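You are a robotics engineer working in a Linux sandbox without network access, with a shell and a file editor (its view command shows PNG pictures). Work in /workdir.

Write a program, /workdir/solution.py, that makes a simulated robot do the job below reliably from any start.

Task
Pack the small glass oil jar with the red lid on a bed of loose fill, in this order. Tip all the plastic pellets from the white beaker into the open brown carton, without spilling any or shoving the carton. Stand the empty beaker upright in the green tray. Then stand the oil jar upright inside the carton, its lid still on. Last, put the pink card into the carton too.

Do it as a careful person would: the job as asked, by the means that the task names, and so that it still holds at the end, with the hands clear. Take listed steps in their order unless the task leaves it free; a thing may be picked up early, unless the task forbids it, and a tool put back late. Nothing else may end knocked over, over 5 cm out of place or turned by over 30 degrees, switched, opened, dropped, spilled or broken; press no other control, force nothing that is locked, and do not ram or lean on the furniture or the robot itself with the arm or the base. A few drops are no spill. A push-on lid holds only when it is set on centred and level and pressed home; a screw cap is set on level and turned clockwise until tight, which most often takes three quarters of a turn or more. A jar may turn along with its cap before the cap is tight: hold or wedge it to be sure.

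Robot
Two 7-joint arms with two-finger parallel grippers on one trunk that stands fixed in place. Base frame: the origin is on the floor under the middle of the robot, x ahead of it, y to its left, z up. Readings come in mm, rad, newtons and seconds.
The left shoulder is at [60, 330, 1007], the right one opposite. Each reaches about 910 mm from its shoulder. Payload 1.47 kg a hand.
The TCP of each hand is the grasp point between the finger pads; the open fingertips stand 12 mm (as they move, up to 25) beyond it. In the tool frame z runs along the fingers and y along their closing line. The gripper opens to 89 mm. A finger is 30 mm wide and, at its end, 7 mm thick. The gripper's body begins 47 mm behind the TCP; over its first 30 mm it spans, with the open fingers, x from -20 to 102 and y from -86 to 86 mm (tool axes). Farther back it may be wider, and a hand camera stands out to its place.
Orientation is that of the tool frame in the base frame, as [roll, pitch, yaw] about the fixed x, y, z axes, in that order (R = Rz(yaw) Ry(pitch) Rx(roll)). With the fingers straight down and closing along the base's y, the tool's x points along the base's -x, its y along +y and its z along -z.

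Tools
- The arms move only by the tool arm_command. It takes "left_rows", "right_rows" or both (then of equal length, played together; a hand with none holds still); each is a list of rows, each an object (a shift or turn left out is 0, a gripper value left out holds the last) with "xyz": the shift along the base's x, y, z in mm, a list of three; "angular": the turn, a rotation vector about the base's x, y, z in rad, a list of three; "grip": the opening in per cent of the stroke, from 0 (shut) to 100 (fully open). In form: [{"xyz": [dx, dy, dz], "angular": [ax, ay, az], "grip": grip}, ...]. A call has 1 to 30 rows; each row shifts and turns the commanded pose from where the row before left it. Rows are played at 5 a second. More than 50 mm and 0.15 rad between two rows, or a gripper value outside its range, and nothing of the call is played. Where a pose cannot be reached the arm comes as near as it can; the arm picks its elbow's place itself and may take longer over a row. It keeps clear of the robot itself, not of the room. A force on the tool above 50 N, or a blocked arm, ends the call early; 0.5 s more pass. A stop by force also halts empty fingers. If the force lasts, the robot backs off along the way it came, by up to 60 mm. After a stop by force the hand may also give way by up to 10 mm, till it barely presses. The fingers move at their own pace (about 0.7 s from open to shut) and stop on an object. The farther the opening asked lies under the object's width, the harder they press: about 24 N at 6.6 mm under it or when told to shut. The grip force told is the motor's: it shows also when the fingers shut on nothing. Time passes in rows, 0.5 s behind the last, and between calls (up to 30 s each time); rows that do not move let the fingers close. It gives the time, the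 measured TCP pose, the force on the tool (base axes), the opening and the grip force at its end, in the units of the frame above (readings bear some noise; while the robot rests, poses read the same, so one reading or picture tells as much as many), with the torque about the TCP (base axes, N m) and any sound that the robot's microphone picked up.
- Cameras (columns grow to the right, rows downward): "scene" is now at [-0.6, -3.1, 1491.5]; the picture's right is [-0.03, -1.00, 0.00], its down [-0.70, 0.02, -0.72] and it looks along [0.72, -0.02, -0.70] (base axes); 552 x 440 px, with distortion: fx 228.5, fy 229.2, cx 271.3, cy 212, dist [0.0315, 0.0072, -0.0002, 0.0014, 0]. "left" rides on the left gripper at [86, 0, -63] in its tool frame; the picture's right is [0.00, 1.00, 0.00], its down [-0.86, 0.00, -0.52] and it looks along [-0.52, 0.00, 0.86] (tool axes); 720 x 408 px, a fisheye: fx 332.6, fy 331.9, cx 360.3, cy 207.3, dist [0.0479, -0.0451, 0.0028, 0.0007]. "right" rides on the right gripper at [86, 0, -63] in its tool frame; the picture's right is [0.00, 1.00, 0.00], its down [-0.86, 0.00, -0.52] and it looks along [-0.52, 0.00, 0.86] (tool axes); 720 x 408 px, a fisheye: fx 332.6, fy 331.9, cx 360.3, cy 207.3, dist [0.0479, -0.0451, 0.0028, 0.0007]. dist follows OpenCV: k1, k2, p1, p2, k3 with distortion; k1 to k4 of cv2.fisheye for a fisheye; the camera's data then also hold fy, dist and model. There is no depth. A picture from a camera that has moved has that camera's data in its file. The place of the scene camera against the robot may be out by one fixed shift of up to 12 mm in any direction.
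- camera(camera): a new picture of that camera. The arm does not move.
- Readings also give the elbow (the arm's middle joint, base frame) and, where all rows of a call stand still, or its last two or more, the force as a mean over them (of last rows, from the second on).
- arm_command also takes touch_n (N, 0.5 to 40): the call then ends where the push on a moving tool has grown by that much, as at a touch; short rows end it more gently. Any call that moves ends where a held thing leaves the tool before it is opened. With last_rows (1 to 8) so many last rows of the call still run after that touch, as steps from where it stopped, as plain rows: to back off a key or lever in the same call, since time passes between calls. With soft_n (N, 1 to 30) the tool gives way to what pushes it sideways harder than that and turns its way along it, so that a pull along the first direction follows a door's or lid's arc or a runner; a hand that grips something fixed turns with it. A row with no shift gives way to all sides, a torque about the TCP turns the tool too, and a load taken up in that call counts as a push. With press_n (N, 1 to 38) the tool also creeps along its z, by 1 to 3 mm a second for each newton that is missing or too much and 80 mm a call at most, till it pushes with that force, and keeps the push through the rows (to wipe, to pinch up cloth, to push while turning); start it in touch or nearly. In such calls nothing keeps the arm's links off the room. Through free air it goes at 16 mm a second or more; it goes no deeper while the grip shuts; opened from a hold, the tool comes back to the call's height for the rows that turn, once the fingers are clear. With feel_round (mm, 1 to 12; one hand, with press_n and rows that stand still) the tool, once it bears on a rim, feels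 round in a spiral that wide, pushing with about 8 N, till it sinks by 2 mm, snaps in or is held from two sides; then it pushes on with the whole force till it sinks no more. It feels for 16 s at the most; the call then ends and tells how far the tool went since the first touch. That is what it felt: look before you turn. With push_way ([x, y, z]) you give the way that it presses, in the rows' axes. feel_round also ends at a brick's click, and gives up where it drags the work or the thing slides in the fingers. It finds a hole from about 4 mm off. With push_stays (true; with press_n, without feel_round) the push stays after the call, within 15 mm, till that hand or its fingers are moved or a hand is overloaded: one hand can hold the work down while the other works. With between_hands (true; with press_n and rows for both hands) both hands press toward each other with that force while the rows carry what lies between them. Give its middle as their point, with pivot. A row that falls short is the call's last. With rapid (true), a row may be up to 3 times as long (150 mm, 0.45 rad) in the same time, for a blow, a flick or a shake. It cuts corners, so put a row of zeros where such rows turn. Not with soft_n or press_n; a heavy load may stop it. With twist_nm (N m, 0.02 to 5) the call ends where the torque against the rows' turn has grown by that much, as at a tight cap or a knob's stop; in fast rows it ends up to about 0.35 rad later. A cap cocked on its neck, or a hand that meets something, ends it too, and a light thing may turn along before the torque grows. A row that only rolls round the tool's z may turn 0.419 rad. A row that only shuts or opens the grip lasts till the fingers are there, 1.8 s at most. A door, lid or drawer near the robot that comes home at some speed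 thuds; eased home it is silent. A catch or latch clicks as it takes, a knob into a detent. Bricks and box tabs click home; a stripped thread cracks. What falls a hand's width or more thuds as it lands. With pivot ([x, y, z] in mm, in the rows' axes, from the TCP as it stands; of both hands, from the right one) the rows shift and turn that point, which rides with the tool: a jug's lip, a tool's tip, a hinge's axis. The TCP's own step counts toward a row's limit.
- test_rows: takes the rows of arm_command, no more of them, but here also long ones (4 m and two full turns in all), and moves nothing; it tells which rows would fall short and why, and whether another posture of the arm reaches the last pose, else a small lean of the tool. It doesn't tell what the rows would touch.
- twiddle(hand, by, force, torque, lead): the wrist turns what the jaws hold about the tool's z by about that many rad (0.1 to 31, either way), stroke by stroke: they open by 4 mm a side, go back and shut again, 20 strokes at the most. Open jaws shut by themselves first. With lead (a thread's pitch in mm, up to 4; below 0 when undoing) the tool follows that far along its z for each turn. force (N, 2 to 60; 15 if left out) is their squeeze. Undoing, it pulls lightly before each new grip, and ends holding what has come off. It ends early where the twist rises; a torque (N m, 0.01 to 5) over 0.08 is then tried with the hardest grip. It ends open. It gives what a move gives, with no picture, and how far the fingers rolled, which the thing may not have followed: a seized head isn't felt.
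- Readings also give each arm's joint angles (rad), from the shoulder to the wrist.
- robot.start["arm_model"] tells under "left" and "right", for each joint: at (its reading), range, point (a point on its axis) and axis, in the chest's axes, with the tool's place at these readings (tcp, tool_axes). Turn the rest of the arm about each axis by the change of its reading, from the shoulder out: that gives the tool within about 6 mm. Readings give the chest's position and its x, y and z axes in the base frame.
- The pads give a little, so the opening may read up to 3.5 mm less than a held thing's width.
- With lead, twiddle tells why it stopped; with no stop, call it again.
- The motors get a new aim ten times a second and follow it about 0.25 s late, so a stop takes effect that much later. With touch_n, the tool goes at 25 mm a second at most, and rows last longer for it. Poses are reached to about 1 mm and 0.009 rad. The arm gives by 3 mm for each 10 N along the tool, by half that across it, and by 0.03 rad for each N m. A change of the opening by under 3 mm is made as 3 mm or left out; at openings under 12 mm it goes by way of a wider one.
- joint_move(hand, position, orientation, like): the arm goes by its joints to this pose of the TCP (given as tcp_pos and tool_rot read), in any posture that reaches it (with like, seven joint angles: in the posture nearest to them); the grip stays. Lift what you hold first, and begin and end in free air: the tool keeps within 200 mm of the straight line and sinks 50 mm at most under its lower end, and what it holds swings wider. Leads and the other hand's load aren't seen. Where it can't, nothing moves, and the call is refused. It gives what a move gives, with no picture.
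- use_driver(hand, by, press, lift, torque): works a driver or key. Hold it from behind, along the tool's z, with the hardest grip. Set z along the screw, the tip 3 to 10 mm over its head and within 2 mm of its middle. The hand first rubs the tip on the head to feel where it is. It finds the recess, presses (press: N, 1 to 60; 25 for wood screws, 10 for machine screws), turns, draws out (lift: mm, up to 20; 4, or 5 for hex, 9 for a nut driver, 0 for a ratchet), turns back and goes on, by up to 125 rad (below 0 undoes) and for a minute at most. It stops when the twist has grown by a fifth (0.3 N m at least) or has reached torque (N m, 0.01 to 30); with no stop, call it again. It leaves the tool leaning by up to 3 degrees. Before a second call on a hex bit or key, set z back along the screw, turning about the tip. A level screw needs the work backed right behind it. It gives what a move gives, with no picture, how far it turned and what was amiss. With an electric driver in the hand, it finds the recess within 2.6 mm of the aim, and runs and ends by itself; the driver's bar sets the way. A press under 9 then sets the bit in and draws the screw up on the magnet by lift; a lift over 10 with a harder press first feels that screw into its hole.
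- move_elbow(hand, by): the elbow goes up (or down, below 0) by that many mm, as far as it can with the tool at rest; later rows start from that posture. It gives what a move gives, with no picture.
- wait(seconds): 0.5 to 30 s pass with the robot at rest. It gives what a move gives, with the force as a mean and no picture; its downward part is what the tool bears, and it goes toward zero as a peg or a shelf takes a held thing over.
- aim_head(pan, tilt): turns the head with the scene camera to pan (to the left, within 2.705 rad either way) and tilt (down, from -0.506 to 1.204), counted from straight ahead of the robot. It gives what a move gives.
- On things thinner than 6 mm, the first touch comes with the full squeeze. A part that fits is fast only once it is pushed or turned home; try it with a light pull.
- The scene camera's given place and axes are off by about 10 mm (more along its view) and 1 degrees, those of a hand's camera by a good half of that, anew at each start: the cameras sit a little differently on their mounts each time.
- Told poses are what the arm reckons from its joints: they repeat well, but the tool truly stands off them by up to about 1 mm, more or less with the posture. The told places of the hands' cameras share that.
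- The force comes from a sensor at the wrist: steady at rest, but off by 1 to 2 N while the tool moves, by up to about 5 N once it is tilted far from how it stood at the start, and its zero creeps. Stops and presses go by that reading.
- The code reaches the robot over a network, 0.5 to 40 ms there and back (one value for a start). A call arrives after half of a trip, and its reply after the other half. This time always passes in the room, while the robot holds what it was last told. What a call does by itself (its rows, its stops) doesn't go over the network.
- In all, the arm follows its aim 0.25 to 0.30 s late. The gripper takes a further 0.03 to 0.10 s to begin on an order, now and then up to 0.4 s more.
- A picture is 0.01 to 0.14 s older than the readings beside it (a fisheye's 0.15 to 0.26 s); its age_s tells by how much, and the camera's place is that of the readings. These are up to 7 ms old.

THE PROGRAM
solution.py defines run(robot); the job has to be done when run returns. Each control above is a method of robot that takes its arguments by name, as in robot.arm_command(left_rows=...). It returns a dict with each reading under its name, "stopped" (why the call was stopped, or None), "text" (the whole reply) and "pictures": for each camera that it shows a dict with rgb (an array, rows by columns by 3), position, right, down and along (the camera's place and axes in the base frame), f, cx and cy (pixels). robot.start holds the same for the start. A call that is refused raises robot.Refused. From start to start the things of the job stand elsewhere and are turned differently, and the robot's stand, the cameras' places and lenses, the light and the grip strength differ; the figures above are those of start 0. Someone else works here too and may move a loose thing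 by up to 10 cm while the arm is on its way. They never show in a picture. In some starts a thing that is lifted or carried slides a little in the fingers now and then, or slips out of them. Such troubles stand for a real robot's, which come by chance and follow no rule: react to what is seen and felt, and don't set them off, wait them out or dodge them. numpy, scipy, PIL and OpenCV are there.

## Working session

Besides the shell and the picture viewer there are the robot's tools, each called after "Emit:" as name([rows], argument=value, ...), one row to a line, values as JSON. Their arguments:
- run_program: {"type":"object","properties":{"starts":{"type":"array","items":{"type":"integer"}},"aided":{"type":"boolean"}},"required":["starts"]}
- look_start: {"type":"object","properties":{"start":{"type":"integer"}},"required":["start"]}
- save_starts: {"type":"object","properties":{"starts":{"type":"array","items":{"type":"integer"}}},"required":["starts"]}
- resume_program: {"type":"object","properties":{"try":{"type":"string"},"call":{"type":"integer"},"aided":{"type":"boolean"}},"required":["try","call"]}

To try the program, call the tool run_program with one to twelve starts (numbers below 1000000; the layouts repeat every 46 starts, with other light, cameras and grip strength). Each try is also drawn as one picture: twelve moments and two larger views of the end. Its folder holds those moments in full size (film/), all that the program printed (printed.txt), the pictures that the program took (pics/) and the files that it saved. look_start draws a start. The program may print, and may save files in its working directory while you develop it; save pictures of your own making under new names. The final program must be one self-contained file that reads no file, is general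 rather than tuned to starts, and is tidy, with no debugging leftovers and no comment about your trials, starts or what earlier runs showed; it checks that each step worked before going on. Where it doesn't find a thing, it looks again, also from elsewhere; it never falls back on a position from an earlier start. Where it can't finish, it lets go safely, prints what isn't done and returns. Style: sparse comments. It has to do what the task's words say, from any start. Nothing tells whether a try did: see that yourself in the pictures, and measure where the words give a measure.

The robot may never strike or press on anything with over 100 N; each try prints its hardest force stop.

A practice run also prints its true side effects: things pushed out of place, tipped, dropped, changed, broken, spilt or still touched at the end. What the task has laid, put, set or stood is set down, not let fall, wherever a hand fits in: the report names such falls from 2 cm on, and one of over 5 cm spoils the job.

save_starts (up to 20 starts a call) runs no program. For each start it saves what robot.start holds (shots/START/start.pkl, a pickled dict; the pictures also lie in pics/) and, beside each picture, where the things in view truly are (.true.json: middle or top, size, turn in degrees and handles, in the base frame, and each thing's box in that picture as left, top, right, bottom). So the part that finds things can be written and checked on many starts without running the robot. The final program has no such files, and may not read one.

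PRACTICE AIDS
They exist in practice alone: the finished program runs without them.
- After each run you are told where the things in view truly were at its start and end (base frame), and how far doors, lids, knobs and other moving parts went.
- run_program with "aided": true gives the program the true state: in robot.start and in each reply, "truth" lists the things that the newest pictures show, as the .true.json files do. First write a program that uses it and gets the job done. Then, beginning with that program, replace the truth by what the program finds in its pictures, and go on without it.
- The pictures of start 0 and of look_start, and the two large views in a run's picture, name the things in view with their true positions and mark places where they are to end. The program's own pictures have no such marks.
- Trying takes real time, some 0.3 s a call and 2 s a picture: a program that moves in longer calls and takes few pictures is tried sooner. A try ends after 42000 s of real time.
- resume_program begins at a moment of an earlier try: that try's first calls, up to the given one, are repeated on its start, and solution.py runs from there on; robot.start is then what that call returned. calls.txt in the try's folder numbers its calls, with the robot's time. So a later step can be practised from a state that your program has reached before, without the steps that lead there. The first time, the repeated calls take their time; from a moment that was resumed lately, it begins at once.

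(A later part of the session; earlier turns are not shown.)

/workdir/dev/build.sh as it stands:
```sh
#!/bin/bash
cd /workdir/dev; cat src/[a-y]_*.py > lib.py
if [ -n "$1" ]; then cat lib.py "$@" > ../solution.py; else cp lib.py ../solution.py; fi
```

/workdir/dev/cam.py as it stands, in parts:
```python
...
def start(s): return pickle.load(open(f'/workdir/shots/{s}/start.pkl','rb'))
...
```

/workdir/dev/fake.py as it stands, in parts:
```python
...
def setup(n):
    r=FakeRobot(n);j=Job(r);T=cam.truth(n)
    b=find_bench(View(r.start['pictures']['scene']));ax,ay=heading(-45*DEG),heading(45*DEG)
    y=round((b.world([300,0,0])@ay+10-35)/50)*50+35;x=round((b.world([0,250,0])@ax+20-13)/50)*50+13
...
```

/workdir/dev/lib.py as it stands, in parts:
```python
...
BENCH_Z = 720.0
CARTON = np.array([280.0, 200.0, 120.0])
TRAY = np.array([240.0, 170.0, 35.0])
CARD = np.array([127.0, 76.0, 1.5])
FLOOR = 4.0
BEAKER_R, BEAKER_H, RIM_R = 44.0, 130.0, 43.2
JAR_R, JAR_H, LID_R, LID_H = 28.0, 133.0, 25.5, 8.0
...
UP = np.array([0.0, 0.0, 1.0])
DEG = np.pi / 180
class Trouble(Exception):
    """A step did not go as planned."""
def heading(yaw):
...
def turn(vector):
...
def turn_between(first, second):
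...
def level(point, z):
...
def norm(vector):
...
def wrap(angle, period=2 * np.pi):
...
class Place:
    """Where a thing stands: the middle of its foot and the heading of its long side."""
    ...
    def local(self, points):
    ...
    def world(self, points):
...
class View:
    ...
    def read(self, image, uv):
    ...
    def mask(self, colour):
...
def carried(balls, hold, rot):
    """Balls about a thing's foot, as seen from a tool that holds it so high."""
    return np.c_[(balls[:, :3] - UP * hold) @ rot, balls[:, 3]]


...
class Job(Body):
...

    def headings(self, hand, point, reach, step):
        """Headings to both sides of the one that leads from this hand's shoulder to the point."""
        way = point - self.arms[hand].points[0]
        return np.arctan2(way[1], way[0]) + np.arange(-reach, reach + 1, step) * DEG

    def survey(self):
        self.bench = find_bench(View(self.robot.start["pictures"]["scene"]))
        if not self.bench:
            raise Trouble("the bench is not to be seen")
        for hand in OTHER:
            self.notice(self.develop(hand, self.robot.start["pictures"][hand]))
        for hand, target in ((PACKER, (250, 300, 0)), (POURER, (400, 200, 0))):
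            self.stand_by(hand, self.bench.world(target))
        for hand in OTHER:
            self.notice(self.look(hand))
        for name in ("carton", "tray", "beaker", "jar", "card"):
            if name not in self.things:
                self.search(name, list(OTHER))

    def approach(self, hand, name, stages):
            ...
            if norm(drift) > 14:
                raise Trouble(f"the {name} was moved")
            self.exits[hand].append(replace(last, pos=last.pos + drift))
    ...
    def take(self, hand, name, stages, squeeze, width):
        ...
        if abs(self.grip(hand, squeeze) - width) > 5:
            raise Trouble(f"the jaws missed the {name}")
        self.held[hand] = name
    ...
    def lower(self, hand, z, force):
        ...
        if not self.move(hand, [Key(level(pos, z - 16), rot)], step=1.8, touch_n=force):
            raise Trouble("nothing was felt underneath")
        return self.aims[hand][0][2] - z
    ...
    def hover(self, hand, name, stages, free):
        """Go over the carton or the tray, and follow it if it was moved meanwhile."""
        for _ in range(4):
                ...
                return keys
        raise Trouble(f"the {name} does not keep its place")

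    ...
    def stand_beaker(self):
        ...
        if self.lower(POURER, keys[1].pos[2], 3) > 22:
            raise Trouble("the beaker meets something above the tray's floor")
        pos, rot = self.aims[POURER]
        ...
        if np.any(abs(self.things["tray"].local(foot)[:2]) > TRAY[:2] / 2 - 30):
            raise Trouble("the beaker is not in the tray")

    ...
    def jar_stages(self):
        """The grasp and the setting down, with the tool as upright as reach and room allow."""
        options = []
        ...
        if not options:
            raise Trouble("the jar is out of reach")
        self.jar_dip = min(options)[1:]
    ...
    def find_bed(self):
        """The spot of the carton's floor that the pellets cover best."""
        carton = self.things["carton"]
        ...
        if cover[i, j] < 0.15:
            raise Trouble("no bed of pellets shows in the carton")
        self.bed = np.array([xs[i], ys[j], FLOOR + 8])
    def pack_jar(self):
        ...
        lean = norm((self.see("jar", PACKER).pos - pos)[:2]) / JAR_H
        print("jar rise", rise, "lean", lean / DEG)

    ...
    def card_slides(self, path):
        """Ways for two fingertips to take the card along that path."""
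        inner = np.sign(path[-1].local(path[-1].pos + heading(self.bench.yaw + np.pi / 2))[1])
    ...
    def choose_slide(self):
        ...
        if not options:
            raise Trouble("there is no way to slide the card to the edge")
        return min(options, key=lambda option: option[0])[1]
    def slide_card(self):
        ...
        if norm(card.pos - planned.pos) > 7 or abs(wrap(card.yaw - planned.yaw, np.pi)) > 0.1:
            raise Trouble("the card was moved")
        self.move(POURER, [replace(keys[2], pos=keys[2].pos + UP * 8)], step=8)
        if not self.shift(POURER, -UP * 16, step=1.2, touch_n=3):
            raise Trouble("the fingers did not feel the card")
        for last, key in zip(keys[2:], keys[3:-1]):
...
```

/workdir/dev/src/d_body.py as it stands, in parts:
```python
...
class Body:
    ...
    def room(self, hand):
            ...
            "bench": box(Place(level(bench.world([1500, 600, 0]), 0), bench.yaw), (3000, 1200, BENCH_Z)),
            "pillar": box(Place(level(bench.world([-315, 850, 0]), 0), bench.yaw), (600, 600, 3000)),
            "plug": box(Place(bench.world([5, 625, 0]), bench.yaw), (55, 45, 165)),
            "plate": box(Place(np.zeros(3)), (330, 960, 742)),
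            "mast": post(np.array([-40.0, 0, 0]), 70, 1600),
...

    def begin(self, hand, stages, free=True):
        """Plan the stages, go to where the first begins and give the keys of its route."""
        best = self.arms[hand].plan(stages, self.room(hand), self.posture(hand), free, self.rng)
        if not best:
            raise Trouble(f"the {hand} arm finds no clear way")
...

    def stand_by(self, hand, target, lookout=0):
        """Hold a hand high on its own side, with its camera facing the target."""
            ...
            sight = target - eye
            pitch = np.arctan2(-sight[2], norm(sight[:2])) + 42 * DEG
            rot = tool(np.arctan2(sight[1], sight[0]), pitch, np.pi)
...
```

View /workdir/dev/o.png

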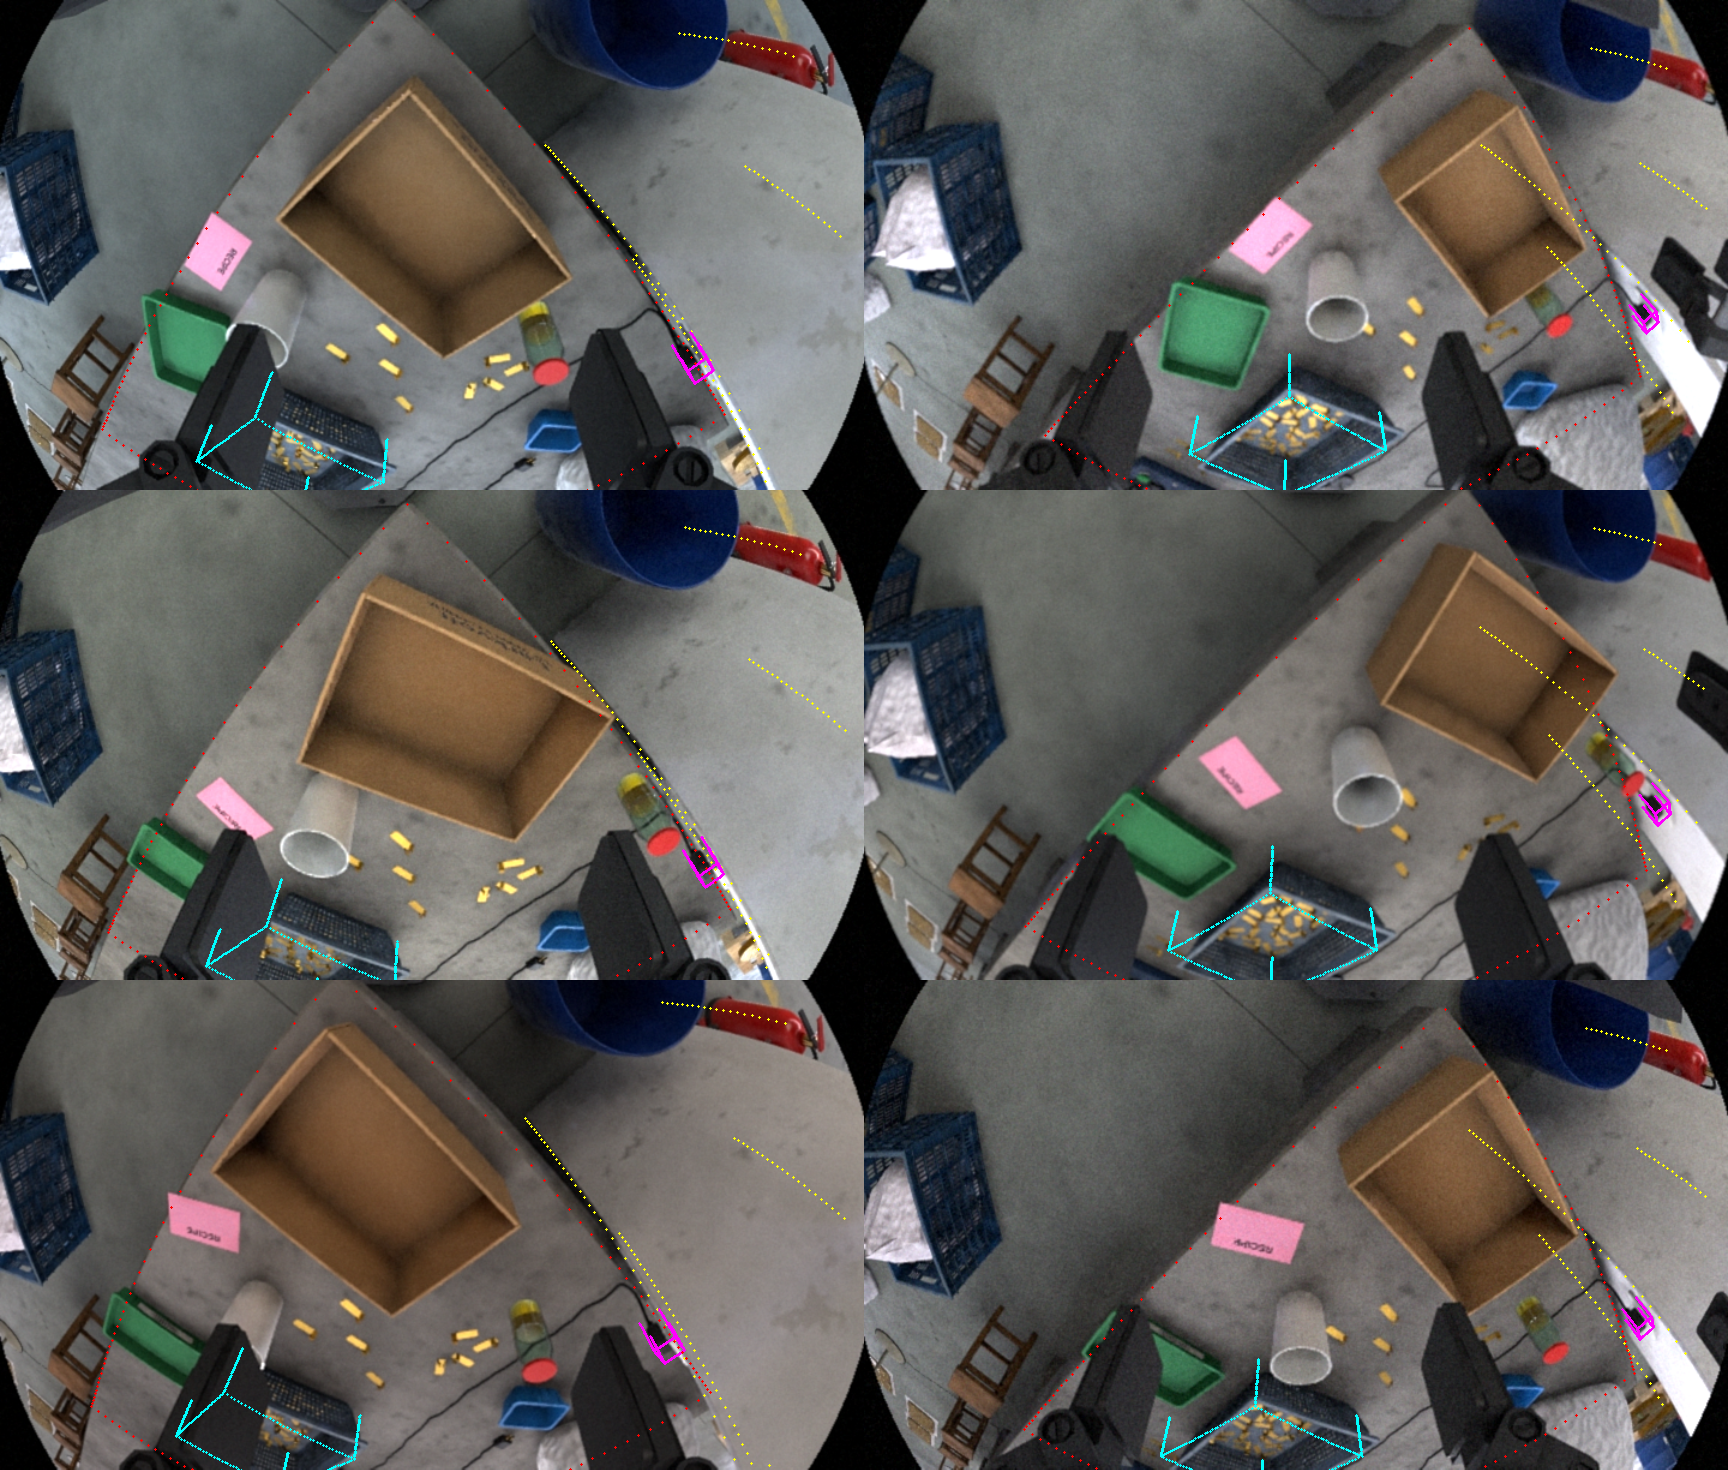

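```bash
cd /workdir/dev; python - <<'E'
s=open('src/d_body.py').read()
s=s.replace('''            "pillar": box(Place(level(bench.world([-315, 850, 0]), 0), bench.yaw), (600, 600, 3000)),
            "plug": box(Place(bench.world([5, 625, 0]), bench.yaw), (55, 45, 165)),
''','''            "pillar": box(Place(level(bench.world([-320, 850, 0]), 0), bench.yaw), (600, 600, 3000)),
            "plug": box(Place(bench.world([-5, 618, 0]), bench.yaw), (44, 46, 165)),
            "basket": box(Place(bench.world([795, 447, 0]), bench.yaw + 9 * DEG), (400, 320, 105)),
''')
s=s.replace('''    def stand_by(self''','''    def headings(self, hand, point, reach, step):
        """Headings to both sides of the one that leads from this hand's shoulder to the point."""
        way = point - self.arms[hand].points[0]
        return np.arctan2(way[1], way[0]) + np.arange(-reach, reach + 1, step) * DEG

    def look_down(self, hand, point, height):
        """Take a picture from straight above a point; gives it and the names of the things it shows."""
        routes = []
        for yaw in self.headings(hand, point, 90, 30):
            for roll, pitch in ((0, 52), (np.pi, 122)):
                rot = tool(yaw, pitch * DEG, roll)
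                routes.append(Route([Key(point + UP * height - rot @ CAMERA, rot)]))
        self.begin(hand, [routes])
        view = self.look(hand)
        return view, self.notice(view)

    def stand_by(self''')
s=s.replace("pitch = np.arctan2(-sight[2], norm(sight[:2])) + 42 * DEG","pitch = np.arctan2(-sight[2], norm(sight[:2])) + 35 * DEG")
open('src/d_body.py','w').write(s)
E
cat > src/e_job.py <<'E'
# ---------------------------------------------------------------- the job

POURER, PACKER = "right", "left"

# The beaker is held from the side, this high above its foot and with the tool dipping so.
BEAKER_HOLD, BEAKER_DIP = 72.0, 12 * DEG
BEAKER_BALLS = np.vstack([np.c_[circle(33, 8, 119), np.full(8, 12)], np.c_[circle(28, 8, 11), np.full(8, 12)],
                          [(0, 0, 44, 41), (0, 0, 86, 43)]])
# Tilt and height of the lip while pouring, and how far ahead of the lip the pellets settle.
POUR_ARC, POUR_THROW = [(0, 1010), (35, 968), (70, 917), (90, 892), (132, 870)], 60.0
JAR_HOLD = 99.0
JAR_BALLS = np.array([(0, 0, z, 30) for z in (26, 55, 84)], float)
# The card is slid until a long edge hangs over. It is pinched off its middle, so that it lies under the camera.
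OVERHANG, PINCH_OFF, PINCH_ASIDE, SLIDE_WIDTH = 24.0, 30.0, 28.0, 34.0
CARD_REACH = PINCH_OFF - OVERHANG + CARD[1]
CARD_LOAD = np.array([(x + PINCH_ASIDE, 0, CARD_REACH - z, 5) for x in np.linspace(-59, 59, 5) for z in (5, 38, 71)])
# The opening at which the jaws hold each thing.
HOLDS = {"beaker": (80.5, 88.0), "jar": (51.0, 60.0), "card": (0.7, 6.0)}


def carried(balls, hold, rot):
    """Balls about a thing's foot, as seen from a tool that holds it so high."""
    return np.c_[(balls[:, :3] - UP * hold) @ rot, balls[:, 3]]


BEAKER_LOAD = carried(BEAKER_BALLS + (2, 0, 0, 0), BEAKER_HOLD, tool(0, BEAKER_DIP))


def apart(first, second):
    return norm(first.pos - second.pos) + 100 * abs(wrap(first.yaw - second.yaw, np.pi))


class Job(Body):
    def __init__(self, robot):
        super().__init__(robot)
        self.poured = False
        self.bed = None
        self.jar_grasp = None
        self.origins = {}

    def survey(self):
        """Find the bench and all five things."""
        self.bench = find_bench(View(self.robot.start["pictures"]["scene"]))
        if not self.bench:
            raise Trouble("the bench is not to be seen")
        for hand in OTHER:
            self.notice(self.develop(hand, self.robot.start["pictures"][hand]))
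        self.stand_by(POURER, self.bench.world([400, 200, 0]))
        self.notice(self.look(POURER))
        view, _ = self.look_down(PACKER, self.bench.world([45, 260, 0]), 430)
        side = Place(self.bench.world([0, 260, 0]), self.bench.yaw - np.pi / 2)
        score, side = find_edge(view, side, np.arange(-280, 240, 4), np.arange(-45, 45, 1.0), [0])
        print("   side", round(score, 2), side.pos @ heading(-45 * DEG))
        if score > 0.15:
            self.bench = Place(side.world([260, 0, 0]), self.bench.yaw)
        self.trace_front(view, 200)
        self.stand_by(PACKER, self.bench.world([200, 250, 0]))
        self.notice(self.look(PACKER))
        for name in ("carton", "tray", "beaker", "jar", "card"):
            if name not in self.things:
                self.search(name, list(OTHER))

    def trace_front(self, view, x):
        """Sharpen the line of the bench's front edge about this spot; gives whether it showed."""
        score, edge = find_edge(view, Place(self.bench.world([x, 0, 0]), self.bench.yaw), np.arange(-170, 171, 3),
                                np.arange(-40, 40, 0.5), np.arange(-3, 3.1, 0.25) * DEG)
        print("   edge", round(score, 2), edge.yaw / DEG, edge.pos @ heading(45 * DEG))
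        if score > 0.15:
            self.bench = Place(edge.world([-x, 0, 0]), edge.yaw)
        return score > 0.15

    # Taking and putting

    def approach(self, hand, name, stages):
        """Bring the open hand around a thing, looking on the way and following the thing if it was moved."""
        for _ in range(4):
            planned = self.things[name].pos
            keys = self.begin(hand, stages())
            drift = self.see(name, hand).pos - planned
            if norm(drift) < 10:
                break
        for last, key in zip(keys, keys[1:-1]):
            if last is not keys[0]:
                drift = self.see(name, hand).pos - planned
            if norm(drift) > 14:
                raise Trouble(f"the {name} was moved")
            self.exits[hand].append(replace(last, pos=last.pos + drift))
            self.move(hand, [self.exits[hand][-1], replace(key, pos=key.pos + drift)], step=16)
        return keys[-1]

    def holds(self, hand, name):
        return HOLDS[name][0] < self.width(hand) < HOLDS[name][1]

    def lift(self, hand, name, squeeze, top):
        """Shut the jaws on a thing, raise it to the key's height and check that it came along."""
        opening = self.width(hand)
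        self.grip(hand, squeeze)
        if not self.holds(hand, name):
            self.grip(hand, opening)
            raise Trouble(f"the jaws missed the {name}")
        pos, rot = self.aims[hand]
        self.held[hand], self.origins[hand] = name, [replace(top, pos=level(pos, top.pos[2])), Key(pos, rot)] + self.exits[hand]
        self.move(hand, [Key(pos + UP * 12, rot)], step=4)
        self.move(hand, self.origins[hand][:1], step=16)
        self.exits[hand] = []
        if not self.holds(hand, name):
            raise Trouble(f"the {name} slipped out")

    def take(self, hand, name, stages, squeeze):
        self.grip(hand, 89)
        self.search(name, [hand, OTHER[hand]])
        self.lift(hand, name, squeeze, self.approach(hand, name, stages))

    def hover(self, hand, name, stages, free):
        """Go over the carton or the tray, and follow it if it was moved meanwhile."""
        for _ in range(4):
            planned = self.things[name]
            keys = self.begin(hand, stages(), free)
            now = self.search(name, [OTHER[hand]])
            if apart(now, planned) < max(8, 1.5 * now.doubt):
                return keys
        raise Trouble(f"the {name} does not keep its place")

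    def lower(self, hand, z, force):
        """Go down until a touch, which is to come with the TCP near this height; gives how far above it came."""
        pos, rot = self.aims[hand]
        self.exits[hand] = [Key(pos, rot)]
        self.move(hand, [Key(level(pos, z + 42), rot)], step=16)
        for _ in range(3):
            height = self.aims[hand][0][2]
            if not self.move(hand, [Key(level(pos, z - 16), rot)], step=1.8, touch_n=force):
                raise Trouble("nothing was felt underneath")
            if self.aims[hand][0][2] < z + 12 or height - self.aims[hand][0][2] < 2.5:
                break
        return self.aims[hand][0][2] - z

    def release(self, hand, opening, keys):
        """Open the jaws and withdraw along the keys, of which the first is where the hand was to be."""
        offset = self.aims[hand][0] - keys[0].pos
        self.grip(hand, opening)
        self.held[hand] = None
        self.exits[hand] = [replace(key, pos=key.pos + offset) for key in keys[:0:-1]]
        self.leave(hand)

    # The beaker

    def beaker_grasps(self):
        foot, routes = self.things["beaker"].pos, []
        for yaw in self.headings(POURER, foot, 90, 10):
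            rot, way = tool(yaw, BEAKER_DIP), heading(yaw)
            pos = foot + UP * BEAKER_HOLD - 2 * way
            near = pos - 75 * rot[:, 2]
            routes.append(Route([Key(near - 20 * way + UP * 130, rot), Key(near, rot),
                                 Key(pos - 34 * rot[:, 2], rot, skip=("beaker",)), Key(pos, rot, skip=("beaker",)),
                                 Key(pos + UP * 160, rot, load=BEAKER_LOAD, skip=("beaker", "bench"))]))
        return routes

    def pours(self):
        """Ways to tip the beaker about its lip and back, for a bed in the carton's farther half if may be."""
        carton, routes = self.things["carton"], []
        shoulder = self.arms[POURER].points[0]
        for end in (-1, 1):
            bed = carton.world([66 * end, 0, 0])
            cost = 0.3 + (norm(shoulder - carton.pos) - norm(shoulder - bed)) / 200
            for yaw in self.headings(POURER, bed, 75, 15):
                for side in (-1, 1):
                    ahead = heading(yaw)
                    way = side * np.cross(ahead, UP)
                    lip = bed - POUR_THROW * way
                    if np.any(abs(carton.local(lip)[:2]) > CARTON[:2] / 2 - 44):
                        continue
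                    keys = []
                    for tilt, z in POUR_ARC + POUR_ARC[-2::-1]:
                        spin = turn(ahead * side * tilt * DEG)
                        pos = level(lip, z) - spin @ (UP * (BEAKER_H - BEAKER_HOLD) + BEAKER_R * way + 2 * ahead)
                        keys.append(Key(pos, spin @ tool(yaw, BEAKER_DIP), load=BEAKER_LOAD, skip=("beaker",)))
                    routes.append(Route(keys, cost))
        return routes

    def beaker_stands(self):
        tray, routes = self.things["tray"], []
        for spot in ((0, 0), (-50, 0), (50, 0), (-50, -20), (-50, 20), (50, -20), (50, 20)):
            foot = tray.world([*spot, FLOOR])
            for yaw in self.headings(POURER, foot, 45, 15):
                rot = tool(yaw, BEAKER_DIP)
                pos = foot + UP * BEAKER_HOLD - 2 * heading(yaw)
                near = pos - 75 * rot[:, 2]
                routes.append(Route([Key(pos + UP * 160, rot, load=BEAKER_LOAD, skip=("beaker",)),
                                     Key(pos, rot, skip=("beaker",)), Key(near, rot, skip=("beaker",)),
                                     Key(near + UP * 140, rot, skip=("beaker",))], norm(np.array(spot) / (130, 40))))
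        return routes

    def take_beaker(self):
        def stages():
            return [self.beaker_grasps()] + ([] if self.poured else [self.pours()]) + [self.beaker_stands()]

        if not self.held[POURER]:
            self.take(POURER, "beaker", stages, 77)

    def pour(self):
        self.take_beaker()
        self.look(POURER)
        keys = self.hover(POURER, "carton", lambda: [self.pours(), self.beaker_stands()], False)
        self.look(POURER)
        self.exits[POURER] = keys[:1]
        self.move(POURER, keys[1:3], step=8, swivel=0.07)
        self.exits[POURER] = keys[:3]
        self.move(POURER, keys[3:len(POUR_ARC)], step=4, swivel=0.035)
        self.call("wait", seconds=1.0)
        self.leave(POURER)
        self.look(POURER)
        self.poured = True

    def stand_beaker(self):
        self.take_beaker()
        self.stand_by(PACKER, self.things["tray"].pos)
        keys = self.hover(POURER, "tray", lambda: [self.beaker_stands()], True)
        self.look(POURER)
        if self.lower(POURER, keys[1].pos[2], 3) > 22:
            raise Trouble("the beaker meets something above the tray's floor")
        self.things["beaker"] = Place(level(keys[1].pos, BENCH_Z + FLOOR), doubt=np.inf)
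        self.release(POURER, 89, keys[1:])
        foot = self.search("beaker", [POURER, PACKER]).pos
        if np.any(abs(self.things["tray"].local(foot)[:2]) > TRAY[:2] / 2 - 30):
            raise Trouble("the beaker is not in the tray")

    # The jar

    def jar_grasps(self, dip, roll):
        foot, routes = self.things["jar"].pos, []
        load = carried(JAR_BALLS, JAR_HOLD, tool(0, dip, roll))
        for yaw in self.headings(PACKER, foot, 90, 15):
            rot = tool(yaw, dip, roll)
            pos = foot + UP * JAR_HOLD
            routes.append(Route([Key(pos - 130 * rot[:, 2] + UP * 30, rot), Key(pos - 64 * rot[:, 2], rot),
                                 Key(pos, rot, skip=("jar",)), Key(pos + UP * 150, rot, 56, load, ("jar", "bench"))]))
        return routes

    def jar_stands(self, dip, roll):
        foot, routes = self.things["carton"].world(self.bed), []
        load = carried(JAR_BALLS, JAR_HOLD, tool(0, dip, roll))
        for yaw in self.headings(PACKER, foot, 90, 15):
            rot = tool(yaw, dip, roll)
            pos = foot + UP * JAR_HOLD
            routes.append(Route([Key(pos + UP * 140, rot, 56, load, ("jar",)), Key(pos, rot, 76, load, ("jar", "bench")),
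                                 Key(pos - 70 * rot[:, 2], rot, 76, skip=("jar",)),
                                 Key(pos - 110 * rot[:, 2] + UP * 30, rot, 76, skip=("jar",))]))
        return routes

    def jar_stages(self):
        """The grasp and the setting down, with the tool as upright as reach and room allow."""
        options = []
        for dip in np.array([90, 70, 50, 30]) * DEG:
            for roll in (0, np.pi):
                best = self.plan(PACKER, [self.jar_grasps(dip, roll), self.jar_stands(dip, roll)])
                if best:
                    options.append((best[0] + 0.6 * np.cos(dip), dip, roll))
            if options and min(options)[0] < 0.8:
                break
        if not options:
            raise Trouble("the jar is out of reach")
        self.jar_grasp = min(options)[1:]
        return [self.jar_grasps(*self.jar_grasp), self.jar_stands(*self.jar_grasp)]

    def carton_floor(self, hand, colours):
        """Look into the carton from above: the points of its floor and what the picture shows there."""
        for _ in range(3):
            aimed = self.things["carton"]
            view, seen = self.look_down(hand, aimed.pos, 390)
            if "carton" in seen and apart(self.things["carton"], aimed) < 25:
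                points = grid(Place(np.zeros(3)), np.arange(-134, 135, 2.0), np.arange(-94, 95, 2.0)) + UP * (FLOOR + 5)
                return points, np.nan_to_num(view.sample(colours(view), self.things["carton"].world(points)))
        raise Trouble("the carton does not show from above")

    def find_bed(self):
        """The spot of the carton's floor that the pellets cover best."""
        points, grey = self.carton_floor(PACKER, lambda view: view.blue > -0.17)
        cover = cv2.GaussianBlur(grey, (0, 0), 11, borderType=cv2.BORDER_CONSTANT)
        cover[np.any(abs(points[..., :2]) > CARTON[:2] / 2 - 48, -1)] = 0
        print("   bed", cover.max(), points.reshape(-1, 3)[cover.argmax()], grey.sum() * 4)
        if cover.max() < 0.15:
            raise Trouble("no bed of pellets shows in the carton")
        self.bed = level(points.reshape(-1, 3)[cover.argmax()], FLOOR + 9)

    def pack_jar(self):
        if not self.held[PACKER]:
            self.stand_by(POURER, self.things["carton"].pos)
            if self.bed is None:
                self.find_bed()
            self.take(PACKER, "jar", self.jar_stages, 0)
        self.look(PACKER)
        keys = self.hover(PACKER, "carton", lambda: [self.jar_stands(*self.jar_grasp)], False)
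        self.look(PACKER)
        rise = self.lower(PACKER, keys[1].pos[2], 5)
        foot = level(keys[1].pos, BENCH_Z + self.bed[2])
        self.things["jar"] = Place(foot, doubt=np.inf)
        self.release(PACKER, 76, keys[1:])
        lean = norm(self.see("jar", PACKER).pos - foot) / JAR_H
        print("   jar rise", rise, "lean", lean / DEG)

    # The card

    def card_pinches(self, x):
        inward, routes = heading(self.bench.yaw + np.pi / 2), []
        for roll in (-90, 90):
            rot = tool(self.bench.yaw + np.pi / 2, 0, roll * DEG)
            pos = self.bench.world([x, -PINCH_OFF, CARD[2] + 0.3]) - PINCH_ASIDE * rot[:, 0]
            routes.append(Route([Key(pos - 30 * inward + UP * 130, rot, 30), Key(pos - 45 * inward + UP * 70, rot, 30),
                                 Key(pos - 45 * inward, rot, 30), Key(pos, rot, 30, touching=True),
                                 Key(pos + UP * 190, rot, 0, touching=True)]))
        return routes

    def card_paths(self):
        """Ways to slide the card to the edge, best first: the cost, the spot along the edge and the card's places."""
        card, bench = self.things["card"], self.bench
        walls = [box(self.things["carton"], CARTON), box(self.things["tray"], TRAY)]
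        corners = slab(*(CARD - 4)[:2], 1)
        rim = np.linspace(corners[[0, 1, 3, 2]], corners[[1, 3, 2, 0]], 8)
        start_x, start_y, _ = bench.local(card.pos)
        least = wrap(bench.yaw - card.yaw, np.pi)
        paths = []
        for x in np.r_[start_x, np.arange(240, 660, 30)]:
            goal = bench.world([x, CARD[1] / 2 - OVERHANG, 0])
            vias = [bench.world([*via, 0]) for via in ((x, 45), (x, 75), (start_x, 45), (x, start_y))]
            for spin in (least, least - np.pi * np.sign(least)):
                for via in vias + [goal] * int(abs(spin) < 0.3):
                    path = [card, Place(via, card.yaw), Place(via, card.yaw + spin), Place(goal, card.yaw + spin)]
                    swept = np.array([Place(a.pos + t * (b.pos - a.pos), a.yaw + t * (b.yaw - a.yaw)).world(rim)
                                      for a, b in zip(path, path[1:]) for t in np.linspace(0, 1, 10)])
                    gaps = np.min([wall(swept).min((1, 2)) for wall in walls], 0)
                    if gaps.min() > min(gaps[0] - 1, 5):
                        length = norm(via - card.pos) + norm(goal - via)
                        far_turn = abs(spin) * max(0, bench.local(via)[1] - 75) / 100
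                        paths.append((length / 300 + abs(spin) / 3 + far_turn + max(0, 1 - gaps[10:].min() / 25), x, path))
        return sorted(paths, key=lambda entry: entry[0])

    def card_slides(self, path):
        """Ways for two fingertips to take the card along that path."""
        inner = np.sign(path[-1].local(path[-1].pos + heading(self.bench.yaw + np.pi / 2))[1])
        tips = np.array([(x, y, 0) for x in (-15, 15) for y in (-24, 24)], float)
        routes = []
        for along in (0, -25, 25):
            for twist in np.arange(4) * np.pi / 2:
                for lean in (0, -22, 22):
                    spots = [place.world([along, 14 * inner, CARD[2]]) for place in path]
                    rots = [tool(place.yaw + twist, (90 + lean) * DEG) for place in path]
                    if min(self.bench.local(spot + tips @ rot.T)[:, 1].min() for spot, rot in zip(spots, rots)) < 3:
                        continue
                    keys = [Key(spot - rot @ (-15 * np.sign(lean), 0, tip_length(SLIDE_WIDTH)), rot, SLIDE_WIDTH,
                                skip=("bench",)) for spot, rot in zip(spots, rots)]
                    high, low, end = (replace(keys[i], pos=keys[i].pos + UP * z) for i, z in ((0, 150), (0, 35), (-1, 150)))
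                    routes.append(Route([high, low, *keys, end], abs(along) / 150 + abs(lean) / 80))
        return routes

    def choose_slide(self):
        """The slides along the best path that ends where the card can be pinched."""
        pinches, best, least = {}, None, np.inf
        for cost, x, path in self.card_paths()[:80]:
            if cost + 0.6 > least:
                break
            if x not in pinches:
                pinches[x] = self.plan(POURER, [self.card_pinches(x)])
            if pinches[x] and cost + pinches[x][0] + 0.2 < least:
                routes = self.card_slides(path)
                slide = self.plan(POURER, [routes])
                if slide and cost + pinches[x][0] + slide[0] < least:
                    best, least = routes, cost + pinches[x][0] + slide[0]
        if not best:
            raise Trouble("there is no way to slide the card to the edge")
        return best

    def slide_card(self):
        self.grip(POURER, SLIDE_WIDTH)
        planned = self.things["card"]
        keys = self.begin(POURER, [self.choose_slide()])
        self.exits[POURER] = keys[:1]
        self.move(POURER, keys[1:2], step=20)
        if apart(self.see("card", POURER), planned) > 10:
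            raise Trouble("the card was moved")
        self.move(POURER, [replace(keys[2], pos=keys[2].pos + UP * 8)], step=8)
        if not self.shift(POURER, -UP * 16, step=1.2, touch_n=3):
            raise Trouble("the fingers did not feel the card")
        for last, key in zip(keys[2:], keys[3:-1]):
            if norm(key.pos - last.pos) > 1 or norm(turn_between(last.rot, key.rot)) > 0.01:
                self.exits[POURER] = []
                self.move(POURER, [replace(key, pos=level(key.pos, self.aims[POURER][0][2]))], step=5, swivel=0.06,
                          press_n=5, push_way=[0, 0, -1])
        self.exits[POURER] = keys[-1:]
        self.shift(POURER, UP * 15, step=5)
        self.leave(POURER)

    def card_at_edge(self):
        """Look at the card and the edge; the card's spot along the edge if it can be pinched there, else None."""
        x = self.bench.local(self.things["card"].pos)[0]
        view, seen = self.look_down(POURER, self.bench.world([x, 45, 0]), 320)
        if "card" not in seen or not self.trace_front(view, x):
            raise Trouble("the card or the bench's edge does not show")
        card = self.things["card"]
        x, y, _ = self.bench.local(card.pos)
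        print("   card", x, CARD[1] / 2 - y, wrap(card.yaw - self.bench.yaw, np.pi) / DEG)
        ready = CARD[1] / 2 - y > OVERHANG - 6 and abs(wrap(card.yaw - self.bench.yaw, np.pi)) < 7 * DEG
        return x if ready and self.plan(POURER, [self.card_pinches(x)]) else None

    def take_card(self):
        self.stand_by(PACKER, self.things["carton"].pos)
        self.search("card", [POURER, PACKER])
        for _ in range(5):
            x = self.card_at_edge()
            if x is not None:
                break
            self.slide_card()
        else:
            raise Trouble("the card does not follow the fingers")
        self.grip(POURER, 30)
        planned = self.things["card"]
        keys = self.begin(POURER, [self.card_pinches(x)])
        if apart(self.see("card", POURER), planned) > 12:
            raise Trouble("the card was moved")
        self.exits[POURER] = keys[:3]
        self.move(POURER, keys[1:3], step=20)
        if self.move(POURER, keys[3:4], step=4, touch_n=5):
            raise Trouble("the fingers met something before the card")
        self.lift(POURER, "card", 0, keys[-1])

    def card_lays(self):
        """Ways to set the card on its far edge, leaning so that it lies down on the carton's free floor."""
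        carton, jar, routes = self.things["carton"], self.things["jar"], []
        for x in np.arange(-100, 101, 20):
            for y in (-50, -25, 0, 25, 50):
                foot = carton.world([x, y, FLOOR])
                for yaw in carton.yaw + np.arange(12) * np.pi / 6:
                    flat = Place(foot - CARD[1] / 2 * heading(yaw), yaw + np.pi / 2)
                    if (np.any(abs(carton.local(flat.world(slab(*CARD)))[:, :2]) > CARTON[:2] / 2 - 12)
                            or box(flat, CARD)(level(jar.pos, foot[2])) < JAR_R + 15):
                        continue
                    for roll in (-90, 90):
                        rot = tool(yaw, 68 * DEG, roll * DEG)
                        pos = foot - rot @ (PINCH_ASIDE, 0, CARD_REACH)
                        routes.append(Route([Key(pos + UP * 170, rot, 0, CARD_LOAD), Key(pos, rot, 24, CARD_LOAD, ("bench",)),
                                             Key(pos - 15 * heading(yaw), rot, 24, skip=("bench",)),
                                             Key(pos - 15 * heading(yaw) + UP * 170, rot, 24, skip=("bench",))]))
        return routes

    def pack_card(self):
        if not self.held[POURER]:
            self.take_card()
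        self.look(POURER)
        keys = self.hover(POURER, "carton", lambda: [self.card_lays()], True)
        self.look(POURER)
        if not self.holds(POURER, "card"):
            raise Trouble("the card slipped out")
        rise = self.lower(POURER, keys[1].pos[2], 2)
        print("   card rise", rise)
        if rise > 28:
            raise Trouble("the card meets something above the carton's floor")
        self.release(POURER, 24, keys[1:])
        _, pink = self.carton_floor(POURER, lambda view: view.mask("pink"))
        print("   pink", pink.sum() * 4 / (CARD[0] * CARD[1]))

    # Seeing it through

    def recover(self):
        """Note what was lost from the hands, and bring both into free air."""
        for hand in OTHER:
            self.call("wait", seconds=0.5)
            if self.held[hand] and not self.holds(hand, self.held[hand]):
                self.held[hand] = None
            try:
                self.leave(hand)
            except Trouble:
                self.exits[hand] = []

    def persist(self, step):
        for left in range(5, -1, -1):
            try:
                return step()
            except Trouble as trouble:
                print(f"{step.__name__}: {trouble}")
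                self.recover()
                if not left:
                    raise


def run(robot):
    job = Job(robot)
    steps = [(job.survey, "finding the things"), (job.pour, "tipping the pellets into the carton"),
             (job.stand_beaker, "standing the beaker in the tray"), (job.pack_jar, "standing the jar in the carton"),
             (job.pack_card, "putting the card into the carton")]
    try:
        while steps:
            print("==", steps[0][1], job.state["t"])
            job.persist(steps[0][0])
            steps.pop(0)
    except Trouble as trouble:
        print(f"Stopped, as {trouble}. Not done: {'; '.join(what for _, what in steps)}.")
    else:
        print("Done.")
E
python - <<'E'
s=open('src/d_body.py').read()
s=s.replace('''    def begin(self, hand, stages, free=True):
        """Plan the stages, go to where the first begins and give the keys of its route."""
        best = self.arms[hand].plan(stages, self.room(hand), self.posture(hand), free, self.rng)
''','''    def plan(self, hand, stages, free=True):
        return self.arms[hand].plan(stages, self.room(hand), self.posture(hand), free, self.rng)

    def begin(self, hand, stages, free=True):
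        """Plan the stages, go to where the first begins and give the keys of its route."""
        best = self.plan(hand, stages, free)
''')
open('src/d_body.py','w').write(s)
E
./build.sh; cat > t20.py <<'E'
from fake import *
import sys,time
np.set_printoptions(precision=1,suppress=True,linewidth=200)
log=[]
_b=Body.begin
def begin(self,hand,stages,free=True):
    t=time.time();best=self.plan(hand,stages,free)
    if not best:raise Trouble('no way '+str([len(s) for s in stages])+sys._getframe(1).f_code.co_name)
    keys=best[3][0].keys;a=self.arms[hand];room=self.room(hand)
    q=(self.posture(hand) if best[1] is None else best[1])[None];gap=99
    for k in keys:
        p,R,_,_=a.links(q);n=8
        for i in range(1,n+1):
            q,_=a.solve(q,p+(k.pos-p)*i/n,turn(turn_between(R,k.rot)*i/n)@R,3);gap=min(gap,a.clearance(q,k,room)[0])
    if len(keys)>1:log.append(f'{best[0]:.1f}/{gap:.0f}'+('' if best[1] is None else 'j'))
    self.move(hand,keys[:1]) if best[1] is None else self.transfer(hand,best[1],keys[0])
    return keys
Body.begin=begin
def one(s,shake=0):
    j=setup(s);log.clear();R,L='right','left';rng=np.random.default_rng(s+shake);t=time.time()
    try:
        j.stand_by(R,j.bench.world([400,200,0]));j.stand_by(L,j.bench.world([200,250,0]))
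        log.append('grasp');k=j.begin(R,[j.beaker_grasps(),j.pours(),j.beaker_stands()]);j.move(R,k[1:]);j.held[R]='beaker'
        log.append('pour');k=j.begin(R,[j.pours(),j.beaker_stands()],False);j.move(R,k[1:])
        tilt=k[3].rot@k[0].rot.T@UP;c=j.things['carton'];bed=c.local(k[3].pos+tilt*(58+POUR_THROW));j.bed=level(bed,13)
        j.stand_by(L,j.things['tray'].pos)
        log.append('stand');k=j.begin(R,[j.beaker_stands()]);j.move(R,k[1:]);j.held[R]=None;j.things['beaker']=Place(level(k[1].pos,724))
        j.stand_by(R,c.pos)
        log.append('jar');k=j.begin(L,j.jar_stages());j.move(L,k[1:]);j.held[L]='jar';log.append(str(np.array(j.jar_grasp)/DEG))
        k=j.begin(L,[j.jar_stands(*j.jar_grasp)],False);j.move(L,k[1:]);j.held[L]=None;j.things['jar']=Place(c.world(j.bed))
        j.stand_by(L,c.pos)
        log.append('slide');j.grip(R,34);k=j.begin(R,[j.choose_slide()]);j.move(R,k[1:]);x=j.bench.local(k[-2].pos)[0];log.append(f'x{j.bench.local(j.things["card"].pos)[0]:.0f}>{x:.0f} lean{np.arccos(-k[0].rot[2,2])/DEG:.0f}')
        log.append('pinch');k=j.begin(R,[j.card_pinches(x)]);j.move(R,k[1:]);j.grip(R,0);j.held[R]='card'
        log.append('lay');k=j.begin(R,[j.card_lays()]);j.move(R,k[1:])
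    except Trouble as e:log.append('FAIL '+str(e))
    print(s,*log,f'{j.robot.t:.0f}s cpu {time.time()-t:.0f}',flush=True)
if __name__=='__main__':
    for s in eval(sys.argv[1]):one(s)
E
export OMP_NUM_THREADS=1; (python t20.py "range(0,23)" > a.txt &  python t20.py "range(23,46)" > b.txt; wait); cat a.txt b.txt
```

```text
0 grasp 0.8/33j pour 0.4/33 stand 0.2/22 jar 0.4/25j [ 90. 180.] 0.1/28 slide 0.1/65 x450>450 lean0 pinch 0.1/30 lay 1.0/14 86s cpu 9
1 grasp 0.8/33j pour 0.4/29 stand 0.2/22 jar 0.4/25j [ 70. 180.] 0.1/28 slide 0.3/27 x307>385 lean0 pinch 0.4/30j lay 1.2/14j 90s cpu 11
2 grasp 0.8/33j pour 0.5/27 stand 0.2/22 jar 0.6/23j [ 70. 180.] 0.1/27 slide 0.1/99 x396>396 lean0 pinch 0.1/30 lay 1.1/15j 88s cpu 10
3 grasp 0.8/33j pour 0.4/33 stand 0.2/22 jar 0.5/25j [ 90. 180.] 0.0/28 slide 0.1/46 x342>360 lean0 pinch 0.5/30j lay 1.3/14j 89s cpu 10
4 grasp 0.8/33j pour 0.3/28 stand 0.2/23 jar 0.4/25j [ 70. 180.] 0.1/28 slide 0.2/54 x531>531 lean0 pinch 0.3/30j lay 1.3/14j 92s cpu 11
5 grasp 1.9/25j pour 1.5/15 stand 0.3/22 jar 0.6/25j [90.  0.] 0.1/28 slide 0.1/57 x442>442 lean0 pinch 0.1/30 lay 0.7/21j 90s cpu 10
6 grasp 0.8/33j pour 0.4/28 stand 0.2/24 jar 0.4/25j [ 90. 180.] 0.1/28 slide 0.4/27j x352>390 lean0 pinch 0.4/30j lay 1.2/14j 85s cpu 19
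7 grasp 0.8/31j pour 0.3/31 stand 0.1/24 jar 0.4/24j [ 90. 180.] 0.1/27 slide 0.1/37 x487>480 lean0 pinch 0.3/30j lay 1.2/14j 83s cpu 10
8 grasp 1.4/33j pour 0.9/31 stand 0.3/24j jar 0.5/25j [90.  0.] 0.1/28 slide 0.2/30 x279>330 lean0 pinch 0.4/30 FAIL the right hand fell short 79s cpu 12
9 grasp 0.7/33j pour 0.4/28 stand 0.2/23 jar 0.5/25j [ 70. 180.] 0.1/28 slide 0.1/99 x407>407 lean0 pinch 0.3/30j lay 1.2/14j 88s cpu 11
10 grasp 1.6/33j pour 1.3/15 stand 0.1/24 jar 0.5/25j [90.  0.] 0.0/28 slide 0.1/47 x331>331 lean0 pinch 0.4/30j lay 0.6/21j 85s cpu 8
11 grasp 1.6/22j pour 0.9/30 stand 0.3/22 jar 0.5/25j [90.  0.] 0.1/27 slide 0.3/34 x307>335 lean0 pinch 0.4/30j lay 1.3/14j 91s cpu 21
12 grasp 0.8/29j pour 0.3/28 stand 0.2/23 jar 0.5/25j [ 90. 180.] 0.1/28 slide 0.1/36 x409>409 lean0 pinch 0.2/30 lay 1.2/14j 91s cpu 10
13 grasp 0.7/33j pour 0.3/29 stand 0.1/24 jar 0.4/25j [ 90. 180.] 0.1/28 slide 0.1/45 x423>423 lean0 pinch 0.4/30j lay 1.2/15j 90s cpu 11
14 grasp 0.7/28j pour 0.3/30 stand 0.1/24 jar 0.4/25j [ 70. 180.] 0.1/28 slide 0.1/57 x353>353 lean0 pinch 0.1/30 lay 1.2/14j 89s cpu 10
15 grasp 1.4/33j pour 0.9/29 stand 0.2/23 jar 0.4/25j [ 70. 180.] 0.1/27 slide 0.1/34 x401>401 lean0 pinch 0.4/30j lay 1.2/14j 93s cpu 11
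16 grasp 0.9/33j pour 0.4/25 stand 0.2/24 jar 0.4/25j [ 90. 180.] 0.1/27 slide 0.1/53 x437>437 lean0 pinch 0.3/30j lay 1.3/14j 85s cpu 9
17 grasp 0.7/33j pour 0.3/29 stand 0.1/24 jar 0.5/25j [ 90. 180.] 0.1/28 slide 0.3/29 x354>329 lean0 pinch 0.5/30j lay 1.2/14j 87s cpu 9
18 grasp 0.8/33j pour 0.3/29 stand 0.2/24 jar 0.4/25j [ 70. 180.] 0.1/27 slide 0.1/43 x433>433 leannan pinch 0.4/30j lay 1.2/15j 89s cpu 11
19 grasp 0.7/33j pour 0.3/32 stand 0.1/24 jar 0.4/25j [ 90. 180.] 0.1/28 slide 0.2/41 x272>330 lean0 pinch 0.6/30j lay 1.9/10j 92s cpu 11
20 grasp 0.7/33j pour 0.3/29 stand 0.1/24 jar 0.5/25j [ 70. 180.] 0.1/28 slide 0.2/47 x368>368 lean0 pinch 0.5/30j lay 1.2/15j 91s cpu 10
21 grasp 0.7/33j pour 0.3/28 stand 0.1/24 jar 0.5/25j [ 90. 180.] 0.1/28 slide 0.1/39 x431>431 lean0 pinch 0.4/30j lay 1.2/12 88s cpu 9
22 grasp 0.8/33j pour 0.4/28 stand 0.2/22 jar 0.5/25j [ 90. 180.] 0.1/28 slide 0.2/51 x391>391 lean0 pinch 0.4/30j lay 1.3/14j 90s cpu 10
23 grasp 0.8/29j pour 0.3/28 stand 0.2/23 jar 0.5/25j [70.  0.] 0.1/28 slide 0.4/35 x306>330 lean22 pinch 0.3/30 lay 1.3/14j 93s cpu 10
24 grasp 1.5/33j pour 1.0/30 stand 0.3/23 jar 0.2/25 [ 90. 180.] 0.1/28 slide 0.2/28 x246>360 leannan pinch 0.5/30j lay 1.2/14j 88s cpu 11
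25 grasp 0.8/32j pour 0.4/29 stand 0.2/23 jar 0.4/25j [ 90. 180.] 0.1/28 slide 0.1/49 x407>407 lean0 pinch 0.3/30j lay 1.2/14j 85s cpu 10
26 grasp 0.7/33j pour 0.3/30 stand 0.1/24 jar 0.4/25j [ 90. 180.] 0.1/28 slide 0.2/61 x358>358 lean0 pinch 0.4/30j lay 1.3/14j 90s cpu 10
27 grasp 0.4/32 pour 0.3/30 stand 0.1/24 jar 1.1/18j [50.  0.] 0.2/22 slide 0.3/41 x199>275 lean0 pinch 0.4/30 FAIL the right hand fell short 78s cpu 13
28 grasp 0.6/32 pour 0.4/28 stand 0.2/23 jar 0.5/25j [ 90. 180.] 0.1/28 slide 0.1/80 x341>341 lean0 pinch 0.4/30j lay 1.3/14j 90s cpu 10
29 grasp 0.7/33j pour 0.3/32 stand 0.2/24 jar 0.5/25j [ 90. 180.] 0.1/28 slide 0.5/56 x366>390 lean22 pinch 0.4/30j lay 1.3/14j 90s cpu 12
30 grasp 0.8/29j pour 0.3/32 stand 0.2/23 jar 0.5/25j [70.  0.] 0.1/28 slide 0.1/46 x353>353 lean0 pinch 0.5/30j lay 1.3/14j 89s cpu 8
31 grasp 0.8/33j pour 0.3/30 stand 0.1/24 jar 0.4/25j [ 70. 180.] 0.1/28 slide 0.1/43 x341>341 lean0 pinch 0.4/30j lay 1.2/14j 92s cpu 11
32 grasp 0.7/33j pour 0.3/32 stand 0.1/24 jar 0.5/25j [ 90. 180.] 0.1/28 slide 0.2/26 x366>366 lean0 pinch 0.4/30j lay 1.2/14j 88s cpu 8
33 grasp 0.7/25j pour 0.3/28 stand 0.1/24 jar 0.3/25j [ 90. 180.] 0.1/28 slide 0.1/29 x307>330 lean0 pinch 0.5/30j lay 1.3/14j 85s cpu 10
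34 grasp 1.3/33j pour 0.8/30 stand 0.2/22 jar 0.5/25j [90.  0.] 0.1/28 slide 0.1/34 x264>330 lean0 pinch 0.4/30j lay 1.7/11j 92s cpu 10
35 grasp 0.8/33j pour 0.3/30 stand 0.1/24 jar 0.4/25j [ 90. 180.] 0.1/28 slide 0.3/22 x334>360 lean0 pinch 0.4/30j lay 1.2/14j 87s cpu 10
36 grasp 1.7/29j pour 1.3/16 stand 0.1/24 jar 0.2/25 [ 90. 180.] 0.0/28 slide 0.1/45 x480>480 lean0 pinch 0.1/30 lay 0.6/21j 89s cpu 10
37 grasp 0.7/33j pour 0.4/29 stand 0.2/24 jar 0.4/25j [ 90. 180.] 0.0/27 slide 0.1/61 x348>348 lean0 pinch 0.2/30 lay 1.2/14j 86s cpu 10
38 grasp 0.7/33j pour 0.3/28 stand 0.2/24 jar 0.4/25j [ 90. 180.] 0.0/27 slide 0.1/49 x429>429 lean0 pinch 0.3/30j lay 1.2/14j 84s cpu 9
39 grasp 1.2/25j pour 0.7/30 stand 0.3/22 jar 0.5/25j [90.  0.] 0.1/29 slide 0.1/43 x470>470 lean0 pinch 0.3/30j lay 1.3/14j 88s cpu 10
40 grasp 1.1/33j pour 0.7/23 stand 0.2/22 jar 0.5/25j [70.  0.] 0.0/27 slide 0.4/45j x150>300 lean0 pinch 0.4/30j lay 1.1/15j 87s cpu 13
41 grasp 0.9/29j pour 0.5/27 stand 0.1/24 jar 0.4/25j [ 90. 180.] 0.0/28 slide FAIL there is no way to slide the card to the edge 63s cpu 8
42 grasp 1.3/33j pour 0.7/26 stand 0.2/24 jar 0.2/25 [ 90. 180.] 0.1/28 slide 0.1/43 x307>360 lean0 pinch 0.5/30j lay 1.2/15j 92s cpu 14
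43 grasp 1.2/33j pour 0.7/29 stand 0.2/23 jar 0.4/25j [ 90. 180.] 0.1/27 slide 0.1/38 x461>461 lean0 pinch 0.3/30j lay 1.3/14j 86s cpu 11
44 grasp 0.8/27j pour 0.4/28 stand 0.2/24 jar 0.4/25j [ 90. 180.] 0.1/28 slide 0.3/34 x307>305 lean0 pinch 0.8/30j lay 1.3/14j 87s cpu 11
45 grasp 0.7/29j pour 0.3/31 stand 0.1/24 jar 0.5/25j [70.  0.] 0.0/28 slide 0.5/49 x367>367 lean22 pinch 0.4/30j lay 1.2/14j 88s cpu 10/workdir/dev/t20.py:32: RuntimeWarning: invalid value encountered in arccos
  log.append('slide');j.grip(R,34);k=j.begin(R,[j.choose_slide()]);j.move(R,k[1:]);x=j.bench.local(k[-2].pos)[0];log.append(f'x{j.bench.local(j.things["card"].pos)[0]:.0f}>{x:.0f} lean{np.arccos(-k[0].rot[2,2])/DEG:.0f}')
/workdir/dev/t20.py:32: RuntimeWarning: invalid value encountered in arccos
  log.append('slide');j.grip(R,34);k=j.begin(R,[j.choose_slide()]);j.move(R,k[1:]);x=j.bench.local(k[-2].pos)[0];log.append(f'x{j.bench.local(j.things["card"].pos)[0]:.0f}>{x:.0f} lean{np.arccos(-k[0].rot[2,2])/DEG:.0f}')
```

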